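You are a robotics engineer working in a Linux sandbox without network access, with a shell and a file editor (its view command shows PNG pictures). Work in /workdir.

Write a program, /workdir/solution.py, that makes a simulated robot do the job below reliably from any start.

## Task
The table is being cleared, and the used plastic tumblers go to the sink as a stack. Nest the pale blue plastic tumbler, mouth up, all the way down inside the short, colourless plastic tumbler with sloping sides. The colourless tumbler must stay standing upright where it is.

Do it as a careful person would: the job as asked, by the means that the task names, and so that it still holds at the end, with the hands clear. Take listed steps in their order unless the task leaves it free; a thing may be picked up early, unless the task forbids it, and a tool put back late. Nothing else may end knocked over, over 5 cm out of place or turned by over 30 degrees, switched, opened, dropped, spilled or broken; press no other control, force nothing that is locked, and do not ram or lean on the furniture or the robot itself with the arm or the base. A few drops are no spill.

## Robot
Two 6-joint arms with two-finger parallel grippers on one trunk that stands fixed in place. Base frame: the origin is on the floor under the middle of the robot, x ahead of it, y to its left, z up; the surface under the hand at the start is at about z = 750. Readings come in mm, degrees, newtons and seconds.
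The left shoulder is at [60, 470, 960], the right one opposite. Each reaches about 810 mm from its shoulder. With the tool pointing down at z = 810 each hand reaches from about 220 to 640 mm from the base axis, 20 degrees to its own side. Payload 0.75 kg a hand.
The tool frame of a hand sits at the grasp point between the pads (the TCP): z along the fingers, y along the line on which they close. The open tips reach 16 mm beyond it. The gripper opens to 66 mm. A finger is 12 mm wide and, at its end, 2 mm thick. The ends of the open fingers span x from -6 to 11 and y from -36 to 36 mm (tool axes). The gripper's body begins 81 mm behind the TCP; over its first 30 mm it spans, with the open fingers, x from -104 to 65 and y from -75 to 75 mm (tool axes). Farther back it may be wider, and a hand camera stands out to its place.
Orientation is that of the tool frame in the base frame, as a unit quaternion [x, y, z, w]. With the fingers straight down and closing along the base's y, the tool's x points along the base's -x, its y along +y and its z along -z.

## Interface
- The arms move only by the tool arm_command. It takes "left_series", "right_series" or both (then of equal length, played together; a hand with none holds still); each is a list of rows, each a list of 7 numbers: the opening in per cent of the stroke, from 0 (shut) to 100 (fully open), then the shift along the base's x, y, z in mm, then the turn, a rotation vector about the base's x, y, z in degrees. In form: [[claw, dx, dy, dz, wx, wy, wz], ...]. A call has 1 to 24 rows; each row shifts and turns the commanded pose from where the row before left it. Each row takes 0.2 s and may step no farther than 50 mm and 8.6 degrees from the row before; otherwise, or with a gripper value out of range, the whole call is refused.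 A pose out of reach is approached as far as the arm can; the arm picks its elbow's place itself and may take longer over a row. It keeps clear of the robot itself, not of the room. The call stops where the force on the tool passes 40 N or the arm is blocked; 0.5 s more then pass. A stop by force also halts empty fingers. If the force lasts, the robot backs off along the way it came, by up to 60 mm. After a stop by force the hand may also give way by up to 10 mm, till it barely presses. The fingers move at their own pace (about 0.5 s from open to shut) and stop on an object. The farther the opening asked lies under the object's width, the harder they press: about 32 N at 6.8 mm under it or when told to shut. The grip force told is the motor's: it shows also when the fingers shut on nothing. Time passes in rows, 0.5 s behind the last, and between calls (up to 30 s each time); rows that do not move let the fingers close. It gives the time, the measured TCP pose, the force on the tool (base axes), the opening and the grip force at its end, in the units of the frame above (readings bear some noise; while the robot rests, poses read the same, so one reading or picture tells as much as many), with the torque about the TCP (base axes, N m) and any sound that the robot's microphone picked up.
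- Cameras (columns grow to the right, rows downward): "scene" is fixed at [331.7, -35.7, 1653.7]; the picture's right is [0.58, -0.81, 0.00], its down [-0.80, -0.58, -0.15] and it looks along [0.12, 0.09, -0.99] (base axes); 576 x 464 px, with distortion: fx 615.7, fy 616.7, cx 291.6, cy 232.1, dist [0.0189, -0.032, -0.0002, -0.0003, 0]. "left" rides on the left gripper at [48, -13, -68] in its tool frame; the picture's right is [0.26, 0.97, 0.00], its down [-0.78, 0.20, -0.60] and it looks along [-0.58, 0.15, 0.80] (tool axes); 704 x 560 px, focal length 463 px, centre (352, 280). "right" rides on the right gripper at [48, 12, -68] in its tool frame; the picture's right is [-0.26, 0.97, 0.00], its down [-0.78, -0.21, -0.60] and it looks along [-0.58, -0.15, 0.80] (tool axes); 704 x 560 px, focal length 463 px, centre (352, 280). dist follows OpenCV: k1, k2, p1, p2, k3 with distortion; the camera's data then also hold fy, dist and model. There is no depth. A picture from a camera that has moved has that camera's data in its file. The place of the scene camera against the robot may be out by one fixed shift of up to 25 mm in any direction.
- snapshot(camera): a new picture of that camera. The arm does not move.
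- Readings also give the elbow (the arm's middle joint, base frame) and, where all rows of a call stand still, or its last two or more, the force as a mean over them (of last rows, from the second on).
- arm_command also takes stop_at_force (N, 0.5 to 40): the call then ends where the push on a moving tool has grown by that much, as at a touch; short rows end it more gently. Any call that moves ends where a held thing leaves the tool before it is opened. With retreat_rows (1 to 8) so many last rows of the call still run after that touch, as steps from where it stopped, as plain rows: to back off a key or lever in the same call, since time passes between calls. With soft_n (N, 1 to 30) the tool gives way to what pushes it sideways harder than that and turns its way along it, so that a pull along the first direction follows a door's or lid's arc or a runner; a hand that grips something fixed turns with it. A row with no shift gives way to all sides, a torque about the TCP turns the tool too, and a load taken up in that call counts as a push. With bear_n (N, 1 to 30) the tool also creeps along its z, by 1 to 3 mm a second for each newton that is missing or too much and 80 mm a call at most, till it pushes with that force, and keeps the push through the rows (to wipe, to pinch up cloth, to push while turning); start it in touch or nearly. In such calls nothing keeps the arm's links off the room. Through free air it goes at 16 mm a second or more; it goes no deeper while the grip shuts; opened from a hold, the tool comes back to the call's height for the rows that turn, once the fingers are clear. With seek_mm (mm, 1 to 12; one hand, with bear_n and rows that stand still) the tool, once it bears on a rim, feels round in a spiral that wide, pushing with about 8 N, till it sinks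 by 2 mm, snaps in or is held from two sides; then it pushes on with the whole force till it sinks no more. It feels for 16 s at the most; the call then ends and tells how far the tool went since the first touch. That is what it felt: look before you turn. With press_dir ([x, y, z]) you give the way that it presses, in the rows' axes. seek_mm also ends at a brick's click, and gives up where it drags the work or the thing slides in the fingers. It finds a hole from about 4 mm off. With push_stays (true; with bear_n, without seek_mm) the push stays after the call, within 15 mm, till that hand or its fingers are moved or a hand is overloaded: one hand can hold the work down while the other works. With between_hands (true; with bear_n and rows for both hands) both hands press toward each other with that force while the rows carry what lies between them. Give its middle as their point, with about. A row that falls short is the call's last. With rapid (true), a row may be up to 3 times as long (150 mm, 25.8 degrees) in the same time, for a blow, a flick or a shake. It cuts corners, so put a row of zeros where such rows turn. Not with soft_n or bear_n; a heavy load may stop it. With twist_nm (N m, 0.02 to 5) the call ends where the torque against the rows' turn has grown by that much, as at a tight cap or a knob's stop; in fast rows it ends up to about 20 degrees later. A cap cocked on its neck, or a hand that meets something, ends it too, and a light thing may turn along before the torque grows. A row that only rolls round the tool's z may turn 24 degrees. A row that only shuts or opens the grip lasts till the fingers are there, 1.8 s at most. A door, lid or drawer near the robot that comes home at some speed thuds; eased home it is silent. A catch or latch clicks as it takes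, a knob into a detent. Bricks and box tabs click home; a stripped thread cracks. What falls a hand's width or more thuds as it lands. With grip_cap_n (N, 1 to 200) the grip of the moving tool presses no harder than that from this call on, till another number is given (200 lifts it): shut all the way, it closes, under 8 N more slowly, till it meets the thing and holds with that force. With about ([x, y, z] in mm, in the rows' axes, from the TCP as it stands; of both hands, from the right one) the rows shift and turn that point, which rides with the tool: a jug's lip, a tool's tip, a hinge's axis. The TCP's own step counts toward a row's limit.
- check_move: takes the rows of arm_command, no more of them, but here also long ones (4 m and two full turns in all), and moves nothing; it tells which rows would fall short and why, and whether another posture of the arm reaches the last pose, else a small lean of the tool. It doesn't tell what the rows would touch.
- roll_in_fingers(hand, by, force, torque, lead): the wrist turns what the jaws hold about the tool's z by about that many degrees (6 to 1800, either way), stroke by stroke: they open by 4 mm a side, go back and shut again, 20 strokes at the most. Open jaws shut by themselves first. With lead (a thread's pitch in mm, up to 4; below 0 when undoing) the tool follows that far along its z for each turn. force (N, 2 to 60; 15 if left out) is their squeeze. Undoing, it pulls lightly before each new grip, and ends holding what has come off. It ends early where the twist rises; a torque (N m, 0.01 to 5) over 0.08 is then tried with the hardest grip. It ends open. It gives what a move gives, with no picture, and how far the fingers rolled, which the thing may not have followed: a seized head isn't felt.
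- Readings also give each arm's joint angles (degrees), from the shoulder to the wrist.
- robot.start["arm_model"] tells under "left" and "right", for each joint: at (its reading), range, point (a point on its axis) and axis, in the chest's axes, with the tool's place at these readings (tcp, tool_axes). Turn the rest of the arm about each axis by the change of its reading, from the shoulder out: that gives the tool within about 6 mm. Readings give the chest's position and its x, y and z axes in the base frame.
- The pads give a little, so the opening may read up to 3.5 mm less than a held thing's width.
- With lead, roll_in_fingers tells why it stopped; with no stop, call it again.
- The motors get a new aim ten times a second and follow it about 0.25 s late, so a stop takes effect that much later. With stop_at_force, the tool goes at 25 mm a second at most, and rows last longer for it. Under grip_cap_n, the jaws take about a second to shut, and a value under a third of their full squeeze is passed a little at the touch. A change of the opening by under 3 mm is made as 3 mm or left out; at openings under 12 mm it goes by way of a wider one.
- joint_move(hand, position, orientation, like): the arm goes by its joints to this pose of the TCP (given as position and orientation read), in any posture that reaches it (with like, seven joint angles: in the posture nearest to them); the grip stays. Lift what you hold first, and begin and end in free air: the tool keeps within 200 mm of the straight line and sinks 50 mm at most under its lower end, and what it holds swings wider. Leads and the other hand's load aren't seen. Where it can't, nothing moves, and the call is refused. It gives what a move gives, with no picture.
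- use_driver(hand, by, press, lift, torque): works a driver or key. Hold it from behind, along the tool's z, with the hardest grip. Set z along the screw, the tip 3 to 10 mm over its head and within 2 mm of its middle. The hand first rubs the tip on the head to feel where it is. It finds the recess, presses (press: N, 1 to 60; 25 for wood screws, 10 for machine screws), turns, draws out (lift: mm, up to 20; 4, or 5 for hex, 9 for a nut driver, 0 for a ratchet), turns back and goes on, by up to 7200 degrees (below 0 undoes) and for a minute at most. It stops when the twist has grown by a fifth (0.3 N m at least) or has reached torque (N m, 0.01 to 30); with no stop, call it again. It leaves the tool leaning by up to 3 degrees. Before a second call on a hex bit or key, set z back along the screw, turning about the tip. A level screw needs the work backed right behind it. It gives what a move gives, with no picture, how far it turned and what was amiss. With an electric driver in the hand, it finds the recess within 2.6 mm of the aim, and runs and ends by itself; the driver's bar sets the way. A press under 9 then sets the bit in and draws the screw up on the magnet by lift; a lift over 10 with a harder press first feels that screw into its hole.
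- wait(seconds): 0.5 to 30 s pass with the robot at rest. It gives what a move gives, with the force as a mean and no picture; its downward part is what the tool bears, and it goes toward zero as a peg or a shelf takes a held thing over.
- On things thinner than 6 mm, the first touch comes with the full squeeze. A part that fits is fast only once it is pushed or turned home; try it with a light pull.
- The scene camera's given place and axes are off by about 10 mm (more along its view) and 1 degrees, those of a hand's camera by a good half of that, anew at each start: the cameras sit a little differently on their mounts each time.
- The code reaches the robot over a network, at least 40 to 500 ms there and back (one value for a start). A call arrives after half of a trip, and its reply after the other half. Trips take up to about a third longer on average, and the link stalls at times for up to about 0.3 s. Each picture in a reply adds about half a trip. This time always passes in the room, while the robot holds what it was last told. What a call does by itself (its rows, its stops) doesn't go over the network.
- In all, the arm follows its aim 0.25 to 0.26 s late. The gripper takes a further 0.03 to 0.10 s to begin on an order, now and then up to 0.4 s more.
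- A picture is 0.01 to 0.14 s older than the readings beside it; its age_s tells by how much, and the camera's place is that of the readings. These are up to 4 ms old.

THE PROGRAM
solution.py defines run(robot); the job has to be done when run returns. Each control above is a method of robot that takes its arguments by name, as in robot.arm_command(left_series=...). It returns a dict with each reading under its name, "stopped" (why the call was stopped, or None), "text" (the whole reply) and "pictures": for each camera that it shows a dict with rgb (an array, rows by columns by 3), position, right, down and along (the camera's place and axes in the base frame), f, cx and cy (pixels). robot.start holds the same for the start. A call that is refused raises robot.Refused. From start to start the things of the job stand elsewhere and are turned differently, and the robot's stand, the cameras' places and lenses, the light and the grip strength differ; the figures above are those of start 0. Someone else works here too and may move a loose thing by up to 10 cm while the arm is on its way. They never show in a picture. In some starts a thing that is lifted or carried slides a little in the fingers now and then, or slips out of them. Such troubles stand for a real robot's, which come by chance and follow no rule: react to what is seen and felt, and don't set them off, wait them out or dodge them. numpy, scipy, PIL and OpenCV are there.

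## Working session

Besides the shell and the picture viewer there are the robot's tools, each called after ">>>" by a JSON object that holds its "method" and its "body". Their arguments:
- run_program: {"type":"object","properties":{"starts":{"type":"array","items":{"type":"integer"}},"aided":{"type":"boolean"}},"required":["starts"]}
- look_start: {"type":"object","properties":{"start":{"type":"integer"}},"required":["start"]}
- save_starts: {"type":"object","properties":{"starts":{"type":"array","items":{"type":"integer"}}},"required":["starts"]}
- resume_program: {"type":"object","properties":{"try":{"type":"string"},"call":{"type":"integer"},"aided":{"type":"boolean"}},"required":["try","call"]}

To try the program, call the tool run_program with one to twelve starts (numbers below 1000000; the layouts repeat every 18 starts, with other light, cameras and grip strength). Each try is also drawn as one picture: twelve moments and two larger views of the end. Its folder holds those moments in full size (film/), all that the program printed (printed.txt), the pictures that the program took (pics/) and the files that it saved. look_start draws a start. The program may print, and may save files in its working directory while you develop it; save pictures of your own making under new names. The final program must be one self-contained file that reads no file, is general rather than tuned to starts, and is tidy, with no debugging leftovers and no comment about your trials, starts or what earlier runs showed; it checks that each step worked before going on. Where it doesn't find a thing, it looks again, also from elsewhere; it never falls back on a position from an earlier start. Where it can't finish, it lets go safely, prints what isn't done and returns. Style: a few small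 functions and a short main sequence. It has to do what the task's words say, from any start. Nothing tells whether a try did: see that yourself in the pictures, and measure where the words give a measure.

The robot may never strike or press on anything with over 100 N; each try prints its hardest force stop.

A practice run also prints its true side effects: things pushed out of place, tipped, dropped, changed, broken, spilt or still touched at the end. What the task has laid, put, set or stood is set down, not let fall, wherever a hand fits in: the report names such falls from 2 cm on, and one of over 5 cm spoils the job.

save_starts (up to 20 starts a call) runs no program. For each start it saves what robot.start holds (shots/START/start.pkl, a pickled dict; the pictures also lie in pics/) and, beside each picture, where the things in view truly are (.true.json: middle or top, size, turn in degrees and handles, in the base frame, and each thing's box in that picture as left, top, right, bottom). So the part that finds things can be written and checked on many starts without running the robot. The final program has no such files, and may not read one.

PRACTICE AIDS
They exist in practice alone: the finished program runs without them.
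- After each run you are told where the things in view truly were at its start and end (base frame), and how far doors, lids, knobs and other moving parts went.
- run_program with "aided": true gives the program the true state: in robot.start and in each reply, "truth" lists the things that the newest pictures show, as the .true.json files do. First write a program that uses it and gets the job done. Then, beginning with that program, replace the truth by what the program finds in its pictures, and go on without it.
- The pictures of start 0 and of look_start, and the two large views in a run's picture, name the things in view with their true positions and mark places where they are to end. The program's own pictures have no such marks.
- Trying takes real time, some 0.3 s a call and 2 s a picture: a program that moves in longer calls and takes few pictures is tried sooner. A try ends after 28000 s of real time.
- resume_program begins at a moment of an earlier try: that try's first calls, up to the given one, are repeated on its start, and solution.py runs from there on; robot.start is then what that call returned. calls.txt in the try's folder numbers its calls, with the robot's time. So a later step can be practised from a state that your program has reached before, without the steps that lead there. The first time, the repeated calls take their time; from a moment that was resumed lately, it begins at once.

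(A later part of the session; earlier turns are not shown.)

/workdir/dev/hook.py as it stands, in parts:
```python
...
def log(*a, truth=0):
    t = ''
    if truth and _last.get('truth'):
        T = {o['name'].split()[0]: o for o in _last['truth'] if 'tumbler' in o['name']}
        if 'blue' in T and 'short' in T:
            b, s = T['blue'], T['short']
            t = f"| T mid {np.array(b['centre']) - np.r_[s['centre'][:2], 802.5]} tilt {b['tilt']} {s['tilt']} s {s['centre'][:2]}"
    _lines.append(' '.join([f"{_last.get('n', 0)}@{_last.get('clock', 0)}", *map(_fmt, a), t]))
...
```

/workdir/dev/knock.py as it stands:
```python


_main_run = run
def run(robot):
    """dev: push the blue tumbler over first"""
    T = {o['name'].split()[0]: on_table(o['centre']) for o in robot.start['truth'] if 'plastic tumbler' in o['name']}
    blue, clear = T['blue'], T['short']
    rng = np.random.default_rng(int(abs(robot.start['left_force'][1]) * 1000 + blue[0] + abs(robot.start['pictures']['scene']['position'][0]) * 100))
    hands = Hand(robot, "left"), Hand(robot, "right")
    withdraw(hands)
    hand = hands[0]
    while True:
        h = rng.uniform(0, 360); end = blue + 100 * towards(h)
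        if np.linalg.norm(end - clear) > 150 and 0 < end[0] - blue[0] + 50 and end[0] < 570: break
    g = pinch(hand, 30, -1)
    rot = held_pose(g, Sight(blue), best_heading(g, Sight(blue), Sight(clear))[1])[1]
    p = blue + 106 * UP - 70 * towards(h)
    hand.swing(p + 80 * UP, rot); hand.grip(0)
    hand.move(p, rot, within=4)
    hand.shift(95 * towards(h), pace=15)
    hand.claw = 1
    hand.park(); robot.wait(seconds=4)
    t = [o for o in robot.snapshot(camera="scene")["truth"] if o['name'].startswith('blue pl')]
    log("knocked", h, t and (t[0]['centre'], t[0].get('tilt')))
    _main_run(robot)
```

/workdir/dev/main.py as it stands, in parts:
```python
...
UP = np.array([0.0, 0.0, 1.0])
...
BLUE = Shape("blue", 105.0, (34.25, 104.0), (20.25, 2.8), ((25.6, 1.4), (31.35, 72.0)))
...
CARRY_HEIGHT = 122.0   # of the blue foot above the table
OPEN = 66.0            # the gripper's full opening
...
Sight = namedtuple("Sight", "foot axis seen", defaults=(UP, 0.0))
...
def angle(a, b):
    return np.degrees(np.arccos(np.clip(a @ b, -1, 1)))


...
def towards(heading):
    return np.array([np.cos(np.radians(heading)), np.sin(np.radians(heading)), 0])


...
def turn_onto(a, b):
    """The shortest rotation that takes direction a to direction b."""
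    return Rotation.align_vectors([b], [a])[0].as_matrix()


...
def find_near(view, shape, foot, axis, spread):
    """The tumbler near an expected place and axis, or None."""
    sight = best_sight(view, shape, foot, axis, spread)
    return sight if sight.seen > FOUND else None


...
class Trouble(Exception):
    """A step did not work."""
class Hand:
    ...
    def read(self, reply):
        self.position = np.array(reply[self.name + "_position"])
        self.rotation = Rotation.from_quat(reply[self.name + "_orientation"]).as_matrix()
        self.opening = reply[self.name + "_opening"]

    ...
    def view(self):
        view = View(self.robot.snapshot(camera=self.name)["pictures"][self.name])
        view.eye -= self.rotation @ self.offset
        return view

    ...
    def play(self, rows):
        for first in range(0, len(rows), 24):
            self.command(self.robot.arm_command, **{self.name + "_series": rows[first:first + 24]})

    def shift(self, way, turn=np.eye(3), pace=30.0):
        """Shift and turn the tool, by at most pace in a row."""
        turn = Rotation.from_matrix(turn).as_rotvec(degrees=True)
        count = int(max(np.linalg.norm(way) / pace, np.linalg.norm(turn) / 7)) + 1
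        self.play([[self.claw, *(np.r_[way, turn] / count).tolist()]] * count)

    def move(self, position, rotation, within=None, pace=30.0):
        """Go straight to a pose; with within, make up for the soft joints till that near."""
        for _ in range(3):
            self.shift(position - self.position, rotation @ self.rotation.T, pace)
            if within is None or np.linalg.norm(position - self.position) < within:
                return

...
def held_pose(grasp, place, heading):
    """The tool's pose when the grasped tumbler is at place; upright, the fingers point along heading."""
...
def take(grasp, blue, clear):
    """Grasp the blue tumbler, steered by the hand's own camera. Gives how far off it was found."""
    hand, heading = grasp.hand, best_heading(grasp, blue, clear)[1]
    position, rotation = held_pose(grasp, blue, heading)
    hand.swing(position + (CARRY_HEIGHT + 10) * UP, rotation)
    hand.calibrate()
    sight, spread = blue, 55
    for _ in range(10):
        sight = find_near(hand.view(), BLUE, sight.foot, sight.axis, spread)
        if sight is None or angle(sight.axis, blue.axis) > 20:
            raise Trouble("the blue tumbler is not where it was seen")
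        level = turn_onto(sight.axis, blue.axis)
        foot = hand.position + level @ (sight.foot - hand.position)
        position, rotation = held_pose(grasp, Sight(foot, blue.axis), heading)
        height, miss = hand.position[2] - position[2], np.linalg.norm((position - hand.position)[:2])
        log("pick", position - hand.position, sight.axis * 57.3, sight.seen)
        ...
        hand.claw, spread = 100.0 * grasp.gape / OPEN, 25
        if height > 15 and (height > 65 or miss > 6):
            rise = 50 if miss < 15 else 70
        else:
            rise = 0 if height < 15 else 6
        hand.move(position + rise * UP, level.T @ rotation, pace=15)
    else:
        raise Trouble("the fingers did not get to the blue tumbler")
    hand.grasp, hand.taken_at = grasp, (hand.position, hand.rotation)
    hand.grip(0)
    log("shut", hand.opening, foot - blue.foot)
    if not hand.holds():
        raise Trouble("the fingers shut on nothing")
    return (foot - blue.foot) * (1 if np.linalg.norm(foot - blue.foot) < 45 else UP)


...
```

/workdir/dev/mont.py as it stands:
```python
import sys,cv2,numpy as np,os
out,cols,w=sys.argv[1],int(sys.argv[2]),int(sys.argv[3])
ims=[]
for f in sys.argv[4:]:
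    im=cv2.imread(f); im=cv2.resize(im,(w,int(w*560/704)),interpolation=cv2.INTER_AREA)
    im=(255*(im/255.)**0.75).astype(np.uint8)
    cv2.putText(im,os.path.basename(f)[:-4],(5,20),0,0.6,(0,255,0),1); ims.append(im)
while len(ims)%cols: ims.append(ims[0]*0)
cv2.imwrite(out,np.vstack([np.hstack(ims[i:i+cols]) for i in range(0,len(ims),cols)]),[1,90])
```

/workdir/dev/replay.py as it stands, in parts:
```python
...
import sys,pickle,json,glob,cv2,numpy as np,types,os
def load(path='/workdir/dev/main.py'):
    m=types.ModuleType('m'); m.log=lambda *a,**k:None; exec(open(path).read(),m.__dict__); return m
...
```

View /workdir/runs/015_start3/film.png

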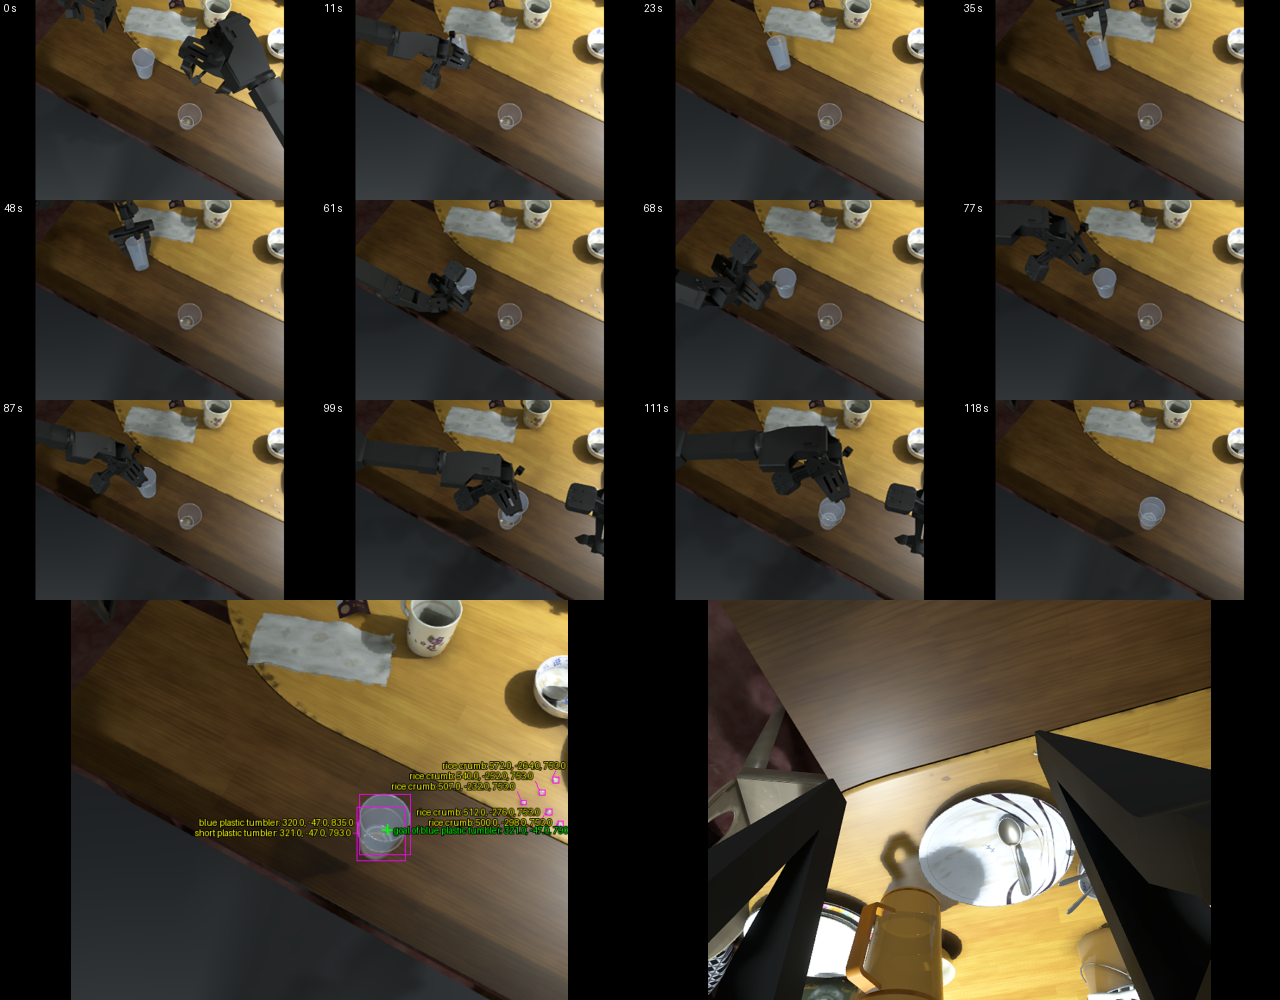

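```bash
cd /workdir && python3 - <<'E'
s=open('dev/main.py').read()
old=s[s.index("    sight, spread = blue, 55\n"):s.index("    hand.grasp, hand.taken_at = grasp")]
new='''    sight, spread, rise = blue, 55, CARRY_HEIGHT
    for _ in range(10):
        # From close by, much of the tumbler is hidden or out of the picture.
        sight = find_near(hand.view(), BLUE, sight.foot, sight.axis, spread) or (rise < 10 and sight)
        if not sight or angle(sight.axis, blue.axis) > 20:
            raise Trouble("the blue tumbler is not where it was seen")
        level = turn_onto(sight.axis, blue.axis)
        foot = hand.position + level @ (sight.foot - hand.position)
        position, rotation = held_pose(grasp, Sight(foot, blue.axis), heading)
        height, miss = hand.position[2] - position[2], np.linalg.norm((position - hand.position)[:2])
        log("pick", position - hand.position, sight.axis * 57.3, sight.seen)
        if height < 2.5 and miss < 4:
            break
        hand.claw, spread = 100.0 * grasp.gape / OPEN, 25
        if height > 15 and (height > 65 or miss > 6):
            rise = 50 if miss < 15 else 70
        else:
            rise = 0 if height < 15 else 6
        hand.move(position + rise * UP, level.T @ rotation, pace=15)
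    else:
        raise Trouble("the fingers did not get to the blue tumbler")
'''
s=s.replace(old,new)
open('dev/main.py','w').write(s)
k=open('dev/knock.py').read()
k=k.replace("hand.shift(95 * towards(h), pace=15)","hand.play([[0, *(48 * towards(h)).tolist(), 0, 0, 0]] + [[0, *(35 * towards(h) + 8 * UP).tolist(), 0, 0, 0]])").replace("- 70 * towards(h)","- 55 * towards(h)").replace("hand.play([[0,","robot.arm_command(rapid=True, left_series=[[0,")
k=k.replace("""robot.arm_command(rapid=True, left_series=[[0, *(48 * towards(h)).tolist(), 0, 0, 0]] + [[0, *(35 * towards(h) + 8 * UP).tolist(), 0, 0, 0]])""","""hand.read(robot.arm_command(rapid=True, left_series=[[0, *(90 * towards(h)).tolist(), 0, 0, 0]]))""")
open('dev/knock.py','w').write(k)
E
cat dev/main.py dev/knock.py dev/hook.py > solution.py
cat > dev/brief.py <<'E'
import sys,glob
for d in sorted(glob.glob(f'/workdir/runs/{sys.argv[1]}_*'),key=lambda d:int(d.split('start')[1])):
    print('==',d.split('/')[-1])
    for l in open(d+'/log.txt'):
        w=l.split()
        if len(w)>1 and w[1] in ('offset','pick','lower','lifted','carried','sunk','STOPPED'): continue
        print('  ',l.rstrip()[:130])
E
```

```text
(no output)
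```

>>> {"method": "run_program", "body": {"starts": [1,2,7,8,9,11,12,13,14,15], "aided": true}}

```text
start 1: the program ran to its end; ended at 71 s after 49 calls; force stops 0; side effects: none; picture: runs/016_start1/film.png
truly, at the start (base frame, mm): blue plastic tumbler middle [417.0, 146.0, 803.0], turned -169.0 degrees; short plastic tumbler middle [355.0, -50.0, 793.0], turned -179.0 degrees
truly, at the end (base frame, mm): blue plastic tumbler middle [355.0, -51.0, 835.0], turned 166.0 degrees; short plastic tumbler middle [355.0, -51.0, 793.0], turned -179.0 degrees; rice crumb middle [550.0, -248.0, 753.0], turned 50.0 degrees; rice crumb middle [562.0, -226.0, 753.0], turned -90.0 degrees; rice crumb middle [557.0, -182.0, 753.0], turned 120.0 degrees
Done: the blue tumbler sits all the way down in the colourless one.

start 2: the program ran to its end; ended at 188 s after 109 calls; force stops 1, the hardest at 40 N; side effects: none; picture: runs/016_start2/film.png
truly, at the start (base frame, mm): blue plastic tumbler middle [393.0, 159.0, 803.0], turned 131.0 degrees; short plastic tumbler middle [558.0, 10.0, 793.0], turned 5.0 degrees; rice crumb middle [607.0, -132.0, 753.0], turned 120.0 degrees
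truly, at the end (base frame, mm): blue plastic tumbler middle [559.0, 9.0, 835.0], turned 98.0 degrees; short plastic tumbler middle [559.0, 9.0, 793.0], turned 8.0 degrees
Trouble: the left hand was stopped: stopped in row 2 (left hand): the force on the tool passed its limit at 40 N (the readings are from after the stop); the commanded pose is now the measured one.
Done: the blue tumbler sits all the way down in the colourless one.

start 7: the program ran to its end; ended at 87 s after 50 calls; force stops 0; side effects: none; picture: runs/016_start7/film.png
truly, at the start (base frame, mm): blue plastic tumbler middle [382.0, 50.0, 803.0], turned -135.0 degrees; short plastic tumbler middle [321.0, -245.0, 793.0], turned 49.0 degrees; rice crumb middle [550.0, -298.0, 753.0], turned 50.0 degrees; rice crumb middle [562.0, -276.0, 753.0], turned -90.0 degrees; rice crumb middle [557.0, -232.0, 753.0], turned 120.0 degrees; rice crumb middle [590.0, -252.0, 753.0], turned -20.0 degrees; rice crumb middle [622.0, -264.0, 753.0], turned -170.0 degrees; dish rag middle [669.0, 214.0, 753.0], its own corners [[570.0, 320.0, 754.0], [652.0, 72.0, 754.0], [762.0, 109.0, 755.0], [684.0, 354.0, 753.0]], 99% lying open
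truly, at the end (base frame, mm): blue plastic tumbler middle [321.0, -244.0, 835.0], turned -137.0 degrees; short plastic tumbler middle [321.0, -244.0, 793.0], turned 49.0 degrees; rice crumb middle [550.0, -298.0, 753.0], turned 50.0 degrees; rice crumb middle [562.0, -276.0, 753.0], turned -90.0 degrees; rice crumb middle [557.0, -232.0, 753.0], turned 120.0 degrees; rice crumb middle [590.0, -252.0, 753.0], turned -20.0 degrees
Done: the blue tumbler sits all the way down in the colourless one.

start 8: the program ran to its end; ended at 185 s after 99 calls; force stops 0; side effects: none; picture: runs/016_start8/film.png
truly, at the start (base frame, mm): blue plastic tumbler middle [383.0, 222.0, 803.0], turned 51.0 degrees; short plastic tumbler middle [354.0, -140.0, 793.0], turned -178.0 degrees; rice crumb middle [607.0, -182.0, 753.0], turned 120.0 degrees; rice crumb middle [612.0, -226.0, 753.0], turned -90.0 degrees; rice crumb middle [600.0, -248.0, 753.0], turned 50.0 degrees; rice crumb middle [640.0, -202.0, 753.0], turned -20.0 degrees; rice crumb middle [672.0, -214.0, 753.0], turned -170.0 degrees
truly, at the end (base frame, mm): blue plastic tumbler middle [355.0, -139.0, 835.0], turned -21.0 degrees; short plastic tumbler middle [355.0, -139.0, 793.0], turned -177.0 degrees; rice crumb middle [600.0, -248.0, 753.0], turned 50.0 degrees
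Done: the blue tumbler sits all the way down in the colourless one.

start 9: the program ran to its end; ended at 81 s after 48 calls; force stops 0; side effects: none; picture: runs/016_start9/film.png
truly, at the start (base frame, mm): blue plastic tumbler middle [278.0, 130.0, 803.0], turned -117.0 degrees; short plastic tumbler middle [280.0, -112.0, 793.0], turned 73.0 degrees; rice crumb middle [507.0, -182.0, 753.0], turned 120.0 degrees; rice crumb middle [512.0, -226.0, 753.0], turned -90.0 degrees; rice crumb middle [500.0, -248.0, 753.0], turned 50.0 degrees; rice crumb middle [540.0, -202.0, 753.0], turned -20.0 degrees; rice crumb middle [572.0, -214.0, 753.0], turned -170.0 degrees; dish rag middle [619.0, 264.0, 753.0], its own corners [[520.0, 370.0, 754.0], [602.0, 122.0, 754.0], [712.0, 159.0, 755.0], [634.0, 404.0, 753.0]], 99% lying open
truly, at the end (base frame, mm): blue plastic tumbler middle [279.0, -116.0, 835.0], turned -160.0 degrees; short plastic tumbler middle [279.0, -116.0, 793.0], turned 64.0 degrees; rice crumb middle [500.0, -248.0, 753.0], turned 50.0 degrees; rice crumb middle [512.0, -226.0, 753.0], turned -90.0 degrees; rice crumb middle [507.0, -182.0, 753.0], turned 120.0 degrees; rice crumb middle [540.0, -202.0, 753.0], turned -20.0 degrees; rice crumb middle [572.0, -214.0, 753.0], turned -170.0 degrees
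Done: the blue tumbler sits all the way down in the colourless one.

start 11: the program ran to its end; ended at 148 s after 61 calls; force stops 0; side effects: beaker tipped; picture: runs/016_start11/film.png
truly, at the start (base frame, mm): blue plastic tumbler middle [340.0, 79.0, 803.0], turned -17.0 degrees; short plastic tumbler middle [308.0, -131.0, 793.0], turned 130.0 degrees; rice crumb middle [557.0, -182.0, 753.0], turned 120.0 degrees; rice crumb middle [550.0, -248.0, 753.0], turned 50.0 degrees; rice crumb middle [562.0, -226.0, 753.0], turned -90.0 degrees; rice crumb middle [590.0, -202.0, 753.0], turned -20.0 degrees; rice crumb middle [622.0, -214.0, 753.0], turned -170.0 degrees; dirty spoon middle [730.0, -311.0, 766.0], turned 0.0 degrees
truly, at the end (base frame, mm): blue plastic tumbler middle [399.0, 4.0, 780.0], turned 33.0 degrees; short plastic tumbler middle [308.0, -131.0, 793.0], turned 130.0 degrees; rice crumb middle [550.0, -248.0, 753.0], turned 50.0 degrees; rice crumb middle [562.0, -226.0, 753.0], turned -90.0 degrees
Trouble: the blue tumbler is not where it was seen.
Trouble: the blue tumbler is not where it was seen.
Trouble: the blue tumbler is not where it was seen.
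Trouble: the blue tumbler is not where it was seen.
Trouble: the blue tumbler is not where it was seen.
Trouble: the blue tumbler is not where it was seen.
Trouble: the blue tumbler is not where it was seen.
Trouble: the blue tumbler is not where it was seen.
Not done: the blue tumbler is not seen to sit all the way down in the colourless one.

start 12: the program ran to its end; ended at 567 s after 130 calls; force stops 0; side effects: beaker tipped; picture: runs/016_start12/film.png
truly, at the start (base frame, mm): blue plastic tumbler middle [469.0, -7.0, 803.0], turned -82.0 degrees; short plastic tumbler middle [331.0, -129.0, 793.0], turned 2.0 degrees; rice crumb middle [557.0, -232.0, 753.0], turned 120.0 degrees; rice crumb middle [550.0, -298.0, 753.0], turned 50.0 degrees; rice crumb middle [562.0, -276.0, 753.0], turned -90.0 degrees; rice crumb middle [590.0, -252.0, 753.0], turned -20.0 degrees; rice crumb middle [622.0, -264.0, 753.0], turned -170.0 degrees
truly, at the end (base frame, mm): blue plastic tumbler middle [548.0, 30.0, 780.0], turned -63.0 degrees; short plastic tumbler middle [331.0, -129.0, 793.0], turned 2.0 degrees; rice crumb middle [550.0, -298.0, 753.0], turned 50.0 degrees; rice crumb middle [562.0, -276.0, 753.0], turned -90.0 degrees; rice crumb middle [590.0, -252.0, 753.0], turned -20.0 degrees
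Trouble: the blue tumbler is not seen in the colourless one.
Trouble: the blue tumbler is not where it was seen.
Trouble: the blue tumbler is not where it was seen.
Trouble: the blue tumbler is not seen in the colourless one.
Trouble: the blue tumbler is not seen in the colourless one.
Trouble: the blue tumbler is not seen in the colourless one.
Trouble: the blue tumbler is not seen in the colourless one.
Trouble: the blue tumbler is not where it was seen.
Not done: the blue tumbler is not seen to sit all the way down in the colourless one.

start 13: the program ran to its end; ended at 70 s after 55 calls; force stops 0; side effects: none; picture: runs/016_start13/film.png
truly, at the start (base frame, mm): blue plastic tumbler middle [474.0, 275.0, 803.0], turned -90.0 degrees; short plastic tumbler middle [344.0, -8.0, 793.0], turned -7.0 degrees; rice crumb middle [557.0, -132.0, 753.0], turned 120.0 degrees; rice crumb middle [562.0, -176.0, 753.0], turned -90.0 degrees; rice crumb middle [550.0, -198.0, 753.0], turned 50.0 degrees; rice crumb middle [590.0, -152.0, 753.0], turned -20.0 degrees; rice crumb middle [622.0, -164.0, 753.0], turned -170.0 degrees
truly, at the end (base frame, mm): blue plastic tumbler middle [345.0, -7.0, 835.0], turned -92.0 degrees; short plastic tumbler middle [345.0, -7.0, 793.0], turned -7.0 degrees
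Done: the blue tumbler sits all the way down in the colourless one.

start 14: the program ran to its end; ended at 70 s after 51 calls; force stops 0; side effects: none; picture: runs/016_start14/film.png
truly, at the start (base frame, mm): blue plastic tumbler middle [300.0, 204.0, 803.0], turned -177.0 degrees; short plastic tumbler middle [267.0, -141.0, 793.0], turned -148.0 degrees; rice crumb middle [507.0, -182.0, 753.0], turned 120.0 degrees; dish rag middle [619.0, 264.0, 753.0], its own corners [[520.0, 370.0, 754.0], [602.0, 122.0, 754.0], [712.0, 159.0, 755.0], [634.0, 404.0, 753.0]], 99% lying open; rice crumb middle [512.0, -226.0, 753.0], turned -90.0 degrees; rice crumb middle [500.0, -248.0, 753.0], turned 50.0 degrees; rice crumb middle [540.0, -202.0, 753.0], turned -20.0 degrees; rice crumb middle [572.0, -214.0, 753.0], turned -170.0 degrees; empty sachet middle [736.0, 260.0, 756.0], its own corners [[698.0, 270.0, 750.0], [736.0, 221.0, 751.0], [773.0, 251.0, 750.0], [736.0, 299.0, 750.0]], 100% lying open; flower mug middle [734.0, 114.0, 798.0], turned 73.0 degrees
truly, at the end (base frame, mm): blue plastic tumbler middle [268.0, -140.0, 835.0], turned -176.0 degrees; short plastic tumbler middle [268.0, -140.0, 793.0], turned -148.0 degrees; rice crumb middle [507.0, -182.0, 753.0], turned 120.0 degrees; rice crumb middle [540.0, -202.0, 753.0], turned -20.0 degrees; rice crumb middle [572.0, -214.0, 753.0], turned -170.0 degrees
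Done: the blue tumbler sits all the way down in the colourless one.

start 15: the program ran to its end; ended at 394 s after 78 calls; force stops 0; side effects: beaker tipped; picture: runs/016_start15/film.png
truly, at the start (base frame, mm): blue plastic tumbler middle [439.0, 159.0, 803.0], turned 176.0 degrees; short plastic tumbler middle [465.0, -65.0, 793.0], turned -64.0 degrees; rice crumb middle [507.0, -232.0, 753.0], turned 120.0 degrees; rice crumb middle [512.0, -276.0, 753.0], turned -90.0 degrees; rice crumb middle [500.0, -298.0, 753.0], turned 50.0 degrees; rice crumb middle [540.0, -252.0, 753.0], turned -20.0 degrees; rice crumb middle [572.0, -264.0, 753.0], turned -170.0 degrees
truly, at the end (base frame, mm): blue plastic tumbler middle [510.0, 207.0, 782.0], turned 130.0 degrees; short plastic tumbler middle [465.0, -65.0, 793.0], turned -64.0 degrees; rice crumb middle [500.0, -298.0, 753.0], turned 50.0 degrees; rice crumb middle [512.0, -276.0, 753.0], turned -90.0 degrees; rice crumb middle [572.0, -264.0, 753.0], turned -170.0 degrees
Trouble: the blue tumbler is not seen in the colourless one.
Trouble: the tumblers are out of reach.
Trouble: the tumblers are out of reach.
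Trouble: the tumblers are out of reach.
Trouble: the tumblers are out of reach.
Trouble: the tumblers are out of reach.
Trouble: the tumblers are out of reach.
Trouble: the tumblers are out of reach.
Not done: the blue tumbler is not seen to sit all the way down in the colourless one.
```

```bash
cd /workdir && for k in 2 8 11 12 15; do echo == $k; grep -v -E " (offset|lower|lifted|carried|sunk|STOPPED) " runs/016_start$k/log.txt | cut -c1-120 | sed 's/@None//' | awk -v k=$k '!(k!=11 && k!=12 && / pick /)' | head -$([ $k = 11 ] && echo 9 || echo 22); done
```

```text
== 2
12 knocked 71.5 ([419.0, 215.0, 780.0] 85) 
15 fallen [398.2 172.1 776.1] [0.39 0.91 0.11] 0.77 0.44 
15 plan [398.1 171.9 775.3] [557.9 15.8 750.0] 15.0 15.0 
15 grasp left 50 0 [380.0 80.0 750.0] [0.00 0.00 1.00] 
25@48.9 shut 55.2 [6.6 -2.5 11.0] 
31@64.0 set [-4.3 2.3 -9.8] 52.9 
36 plan [361.7 69.1 750.0] [557.9 15.9 750.0] 6.7 6.7 
36 grasp left 40 -1 [557.9 15.9 782.0] [0.00 0.00 1.00] 
48@92.7 shut 9.4 [18.3 12.0 0.8] 
60@109.8 TROUBLE the left hand was stopped: stopped in row 2 (left hand): the force on the tool passed its limit at 40 N
65@120.5 set [-0.7 -1.3 2.7] 5.5 
71 plan [379.8 63.7 750.0] [557.9 15.9 750.0] 6.7 6.7 
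71 grasp left 40 -1 [557.9 15.9 782.0] [0.00 0.00 1.00] 
81@149.5 shut 9.9 [14.7 14.4 0.6] 
105 end [0.7 1.3 31.1] 0.32 0.82 0.82 | T mid [ 0.   0.  32.5] tilt 0 0 s [559.0, 9.0]
== 8
11 knocked 77.2 ([407.0, 305.0, 780.0] 85) 
14 fallen [401.9 266.2 791.6] [0.26 0.96 0.11] 0.80 0.64 
14 plan [401.9 266.1 775.3] [366.8 -125.7 750.0] 14.9 14.9 
14 grasp left 50 0 [380.0 160.0 750.0] [0.00 0.00 1.00] 
26@52.2 shut 55.2 [-11.5 -12.9 -1.0] 
32@67.2 set [-2.2 1.0 -3.2] 54.0 
37 plan [380.8 171.1 750.0] [366.6 -125.7 750.0] 6.7 11.7 
37 grasp left 20 -1 [460.0 0.0 750.0] [0.00 0.00 1.00] 
49@98.7 shut 5.8 [-10.5 -17.4 4.1] 
54@109.2 set [0.7 -1.7 3.3] 3.6 
60 plan [484.0 -12.4 750.0] [366.7 -125.6 750.0] 13.0 13.0 
60 grasp right 30 -1 [366.7 -125.6 782.0] [0.00 0.00 1.00] 
72@144.0 shut 6.6 [-20.1 -7.9 5.8] 
95 end [0.3 -1.3 30.9] 0.18 0.82 0.88 | T mid [ 0.   0.  32.5] tilt 0 0 s [355.0, -139.0]
== 11
11 knocked 308.6 ([399.0, 4.0, 780.0] 85) 
14 fallen [371.3 39.4 793.3] [0.66 -0.75 0.09] 0.73 0.53 
14 plan [371.3 39.4 775.3] [319.2 -133.2 750.0] 9.1 11.5 
14 grasp left 115 0 [327.7 160.0 775.3] [1.00 0.00 0.09] 
17 TROUBLE the blue tumbler is not where it was seen 
20 fallen [371.5 36.7 796.7] [0.60 -0.77 0.20] 0.73 0.52 
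20 plan [371.0 37.4 775.3] [319.3 -133.1 750.0] 9.5 11.5 
20 grasp left 115 0 [327.7 160.0 775.3] [1.00 0.00 0.09] 
23 TROUBLE the blue tumbler is not where it was seen 
== 12
12 knocked 14.1 ([548.0, 30.0, 780.0] 85) 
15 fallen [669.1 -333.9 742.2] [-0.11 0.99 0.02] 0.59 -0.35 
18@35.5 fallen [504.1 8.4 753.4] [0.88 0.47 0.08] 0.82 0.13 
23 TROUBLE the blue tumbler is not seen in the colourless one 
25 fallen [684.4 -217.2 760.5] [-0.06 -0.99 0.14] 0.55 -0.11 
28@78.7 fallen [502.5 9.7 755.9] [0.88 0.47 0.08] 0.83 0.13 
31@95.1 fallen [510.5 -21.7 765.5] [0.88 0.48 0.05] 0.78 0.37 
31@95.1 plan [510.6 -21.6 775.3] [331.4 -103.9 750.0] -28.5 1.6 
31@95.1 grasp right 115 0 [353.9 -5.3 775.3] [0.50 0.86 0.09] 
34 TROUBLE the blue tumbler is not where it was seen 
37 fallen [668.7 -333.5 743.5] [-0.12 0.99 0.02] 0.55 -0.36 
40@128.8 fallen [503.1 9.4 755.2] [0.88 0.47 0.08] 0.76 0.13 
43@146.2 fallen [508.4 -26.1 767.1] [0.88 0.48 0.04] 0.78 0.35 
43@146.2 plan [508.5 -26.0 775.3] [331.2 -103.9 750.0] -26.7 3.2 
43@146.2 grasp right 115 0 [353.9 -5.3 775.3] [0.50 0.86 0.09] 
46 TROUBLE the blue tumbler is not where it was seen 
49 fallen [666.7 -318.7 752.5] [-0.28 0.96 0.00] 0.52 -0.29 
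52@179.2 fallen [504.0 8.5 754.1] [0.87 0.48 0.08] 0.75 0.12 
55@195.4 fallen [505.2 -23.1 755.1] [0.88 0.44 0.16] 0.52 0.36 
58@213.3 fallen [262.8 133.7 790.7] [-0.98 -0.01 0.18] 0.53 -0.02 
61@228.4 fallen [562.0 144.9 786.2] [0.91 -0.40 0.12] 0.51 -0.18 
63 TROUBLE the blue tumbler is not seen in the colourless one 
== 15
11 knocked 26.4 ([510.0, 207.0, 782.0] 82) 
14 fallen [468.2 158.6 800.9] [0.84 0.54 0.11] 0.65 0.08 
17@36.0 fallen [446.5 180.7 775.5] [0.88 0.46 0.08] 0.59 0.03 
20@52.9 fallen [609.2 234.9 766.6] [-0.40 0.92 0.02] 0.30 -0.61 
23@72.1 fallen [460.1 -298.2 795.1] [0.94 0.34 0.08] 0.56 0.03 
26@89.6 fallen [449.9 206.0 781.5] [0.91 -0.40 0.13] 0.56 0.11 
28 TROUBLE the blue tumbler is not seen in the colourless one 
30 fallen [468.2 158.5 801.1] [0.84 0.54 0.11] 0.66 0.08 
33@120.8 fallen [446.8 180.7 775.4] [0.89 0.46 0.07] 0.60 0.03 
36@137.9 fallen [505.4 173.5 769.3] [0.83 0.54 0.15] 0.62 0.51 
36@137.9 plan [505.0 173.3 775.3] [469.4 -84.6 750.0] -25.2 -25.2 
36@137.9 TROUBLE the tumblers are out of reach 
37 fallen [468.2 158.4 801.5] [0.84 0.54 0.11] 0.66 0.08 
40@166.1 fallen [447.1 180.8 775.1] [0.89 0.46 0.06] 0.56 0.03 
43@184.2 fallen [506.1 175.0 767.7] [0.83 0.53 0.16] 0.64 0.50 
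43@184.2 plan [505.7 174.8 775.3] [469.4 -84.7 750.0] -25.2 -25.2 
43@184.2 TROUBLE the tumblers are out of reach 
44 fallen [468.2 158.2 802.1] [0.84 0.54 0.11] 0.66 0.08 
47@210.5 fallen [447.2 180.9 774.8] [0.89 0.45 0.06] 0.56 0.03 
50@227.5 fallen [505.3 173.2 769.5] [0.83 0.54 0.15] 0.63 0.50 
50@227.5 plan [505.0 173.0 775.3] [469.4 -84.6 750.0] -25.2 -25.2 
50@227.5 TROUBLE the tumblers are out of reach 
```

```bash
cd /workdir && grep -E "^(4[8-9]|5[0-9]|6[0-5])@" runs/016_start2/log.txt | cut -c1-170; sed -n 56,61p runs/016_start2/calls.txt; ls runs/016_start11/pics | grep png | head -8 | tr '\n' ' '; ls runs/016_start12/pics | grep png | head -8| tr '\n' ' '; ls runs/016_start15/pics | grep png | head -8| tr '\n' ' '; ls runs/016_start2/pics | grep png | tr '\n' ' '
```

```text
48@92.7 shut 9.4 [18.3 12.0 0.8] 
50@95.6 lifted 5.9 
51@97.9 carried 5.9 
53@None lower [34.4 -2.9 143.1] [-14.9 3.0 55.3] 0.84 0.98 5.9 | T mid [ 20.    0.  142.5] tilt 15 0 s [558.0, 10.0]
55@None lower [11.2 -1.5 127.1] [-1.8 0.5 57.3] 0.93 0.94 5.7 | T mid [  8.   -1.  127.5] tilt 2 0 s [558.0, 10.0]
57@None lower [-4.7 9.9 93.9] [2.1 -2.3 57.2] 0.94 0.89 5.7 | T mid [-4.   7.  95.5] tilt 3 0 s [558.0, 10.0]
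59@None lower [-0.7 1.4 100.7] [0.8 -0.7 57.3] 0.93 0.92 5.7 | T mid [ -1.    0.  101.5] tilt 1 0 s [558.0, 10.0]
60@109.8 STOPPED arm_command stopped in row 2 (left hand): the force on the tool passed its limit at 40 N (the readings are from after the stop); the commanded pose is no
60@109.8 TROUBLE the left hand was stopped: stopped in row 2 (left hand): the force on the tool passed its limit at 40 N (the readings are from after the stop); the comma
62@113.2 lifted 5.7 
63@115.6 carried 5.5 
65@120.5 set [-0.7 -1.3 2.7] 5.5 
56 104.8 s arm_command
57 105.1 s snapshot
58 107.6 s arm_command
59 108.0 s snapshot
60 109.8 s arm_command
61 111.8 s joint_move
000_left.png 000_right.png 000_scene.png 014_scene.png 017_scene.png 020_left.png 021_left.png 024_scene.png 000_left.png 000_right.png 000_scene.png 015_scene.png 018_scene.png 021_left.png 025_right.png 029_left.png 000_left.png 000_right.png 000_scene.png 014_scene.png 017_scene.png 020_left.png 024_right.png 028_left.png 000_left.png 000_right.png 000_scene.png 015_scene.png 018_scene.png 021_left.png 022_left.png 024_left.png 027_left.png 029_left.png 045_scene.png 048_left.png 049_left.png 051_left.png 054_left.png 056_left.png 058_left.png 066_right.png 068_right.png 071_right.png 073_right.png 089_scene.png 091_left.png 093_left.png 095_left.png 097_left.png 100_left.png 107_right.png 109_right.png 111_right.png 114_right.png 116_right.png 118_right.png 120_right.png 122_right.png 125_right.png 128_right.png 
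```

```bash
cd /workdir && python3 dev/mont.py v/a.jpg 3 520 runs/016_start11/pics/021_left.png runs/016_start11/pics/017_scene.png runs/016_start12/pics/018_scene.png runs/016_start15/pics/017_scene.png runs/016_start2/pics/071_right.png runs/016_start2/pics/073_right.png; python3 - <<'E'
import pickle,numpy as np
C=pickle.load(open('/workdir/runs/016_start2/calls.pkl','rb'))
for i in range(49,62):
    n,k,o=C[i]
    if n!='snapshot': print(i+1,n,np.round(np.sum(k['left_series'],0)[1:],1) if 'left_series' in k else '',o['left_position'],o['left_force'],o['left_joint angles'])
print(C[59][2]['text'][:900])
E
```

```text
50 arm_command [ 3.  -3.  21.2 -2.1 -1.6 -0.1] [385.6, 111.2, 966.3] [0.4, 0.7, -8.4] [57.0, 9.5, 0.0, 104.9, -37.2, 40.1, -111.6]
51 arm_command [ 1.977e+02 -5.220e+01  8.000e-01 -1.000e-01 -1.700e+00  1.200e+00] [581.0, 56.4, 977.5] [-19.4, 18.0, -5.4] [43.3, 41.4, 0.0, 52.2, -21.7, 49.5, -138.9]
52 joint_move  [582.4, 55.7, 978.7] [-17.8, 17.4, -3.9] [43.3, 41.7, 0.0, 51.4, -21.6, 49.8, -139.0]
54 arm_command [-10.1  -2.  -21.    3.   15.1   0. ] [573.2, 50.9, 955.4] [-16.6, 14.6, -4.2] [41.9, 57.8, 0.0, 19.7, -9.1, 77.6, -148.0]
56 arm_command [ -8.3   0.6 -11.9   0.5   1.8   0. ] [566.4, 55.0, 937.0] [-11.4, 11.6, -5.2] [41.8, 56.3, 0.0, 25.4, -8.5, 76.2, -147.7]
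58 arm_command [ 1.5 -6.3 20.8 -2.3 -2.1  0. ] [568.5, 49.6, 942.1] [-4.9, 4.6, -5.9] [42.0, 56.4, 0.0, 24.7, -8.2, 75.2, -147.3]
60 arm_command [ -0.6  -0.4 -19.9  -0.7  -0.8   0. ] [567.1, 49.8, 921.1] [-20.5, 19.2, -5.4] [42.0, 53.6, 0.0, 34.3, -8.6, 68.1, -146.0]
61 joint_move  [567.3, 49.3, 922.4] [-19.2, 17.6, -4.9] [42.0, 53.6, 0.0, 34.0, -8.5, 68.2, -146.0]
62 arm_command [ 0.   0.  44.8  0.   0.   0. ] [568.2, 49.0, 974.8] [-7.2, 6.5, 0.9] [42.0, 58.8, 0.0, 14.0, -8.0, 81.7, -148.1]
clock: 109.8
left_position: [567.1, 49.8, 921.1]
left_orientation: [0.972, -0.08, 0.208, 0.07]
left_force: [-20.5, 19.2, -5.4]
left_ft_torque: [-0.18, -0.33, -0.05]
left_opening: 5.7
left_finger_force: 26.9
left_joint angles: [42.0, 53.6, 0.0, 34.3, -8.6, 68.1, -146.0]
left_elbow: [266.1, 284.8, 1089.9]
right_position: [490.5, -120.7, 993.6]
right_orientation: [-0.601, 0.79, 0.051, 0.111]
right_force: [-1.1, -0.9, -1.7]
right_ft_torque: [-0.08, -0.11, 0.0]
right_opening: 65.9
right_finger_force: 0.1
right_joint angles: [36.9, 32.2, 0.0, 56.7, 6.0, 78.4, -38.1]
right_elbow: [227.9, -344.0, 1181.9]
left joints allow a turn about the tool's z of: [30.0, -320.0]
chest position: [0.2, -0.0, 960.0]
chest axes: [[1.0, 0.0, 0.0], [0.0, 1.0, 0.0], [0.0, 0.0, 1.0]]
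stops so far: 1, the hardest at 40 N
stopped in row 2 (left hand): the force on the tool passed its limit at 40 N (the readings are fr
```

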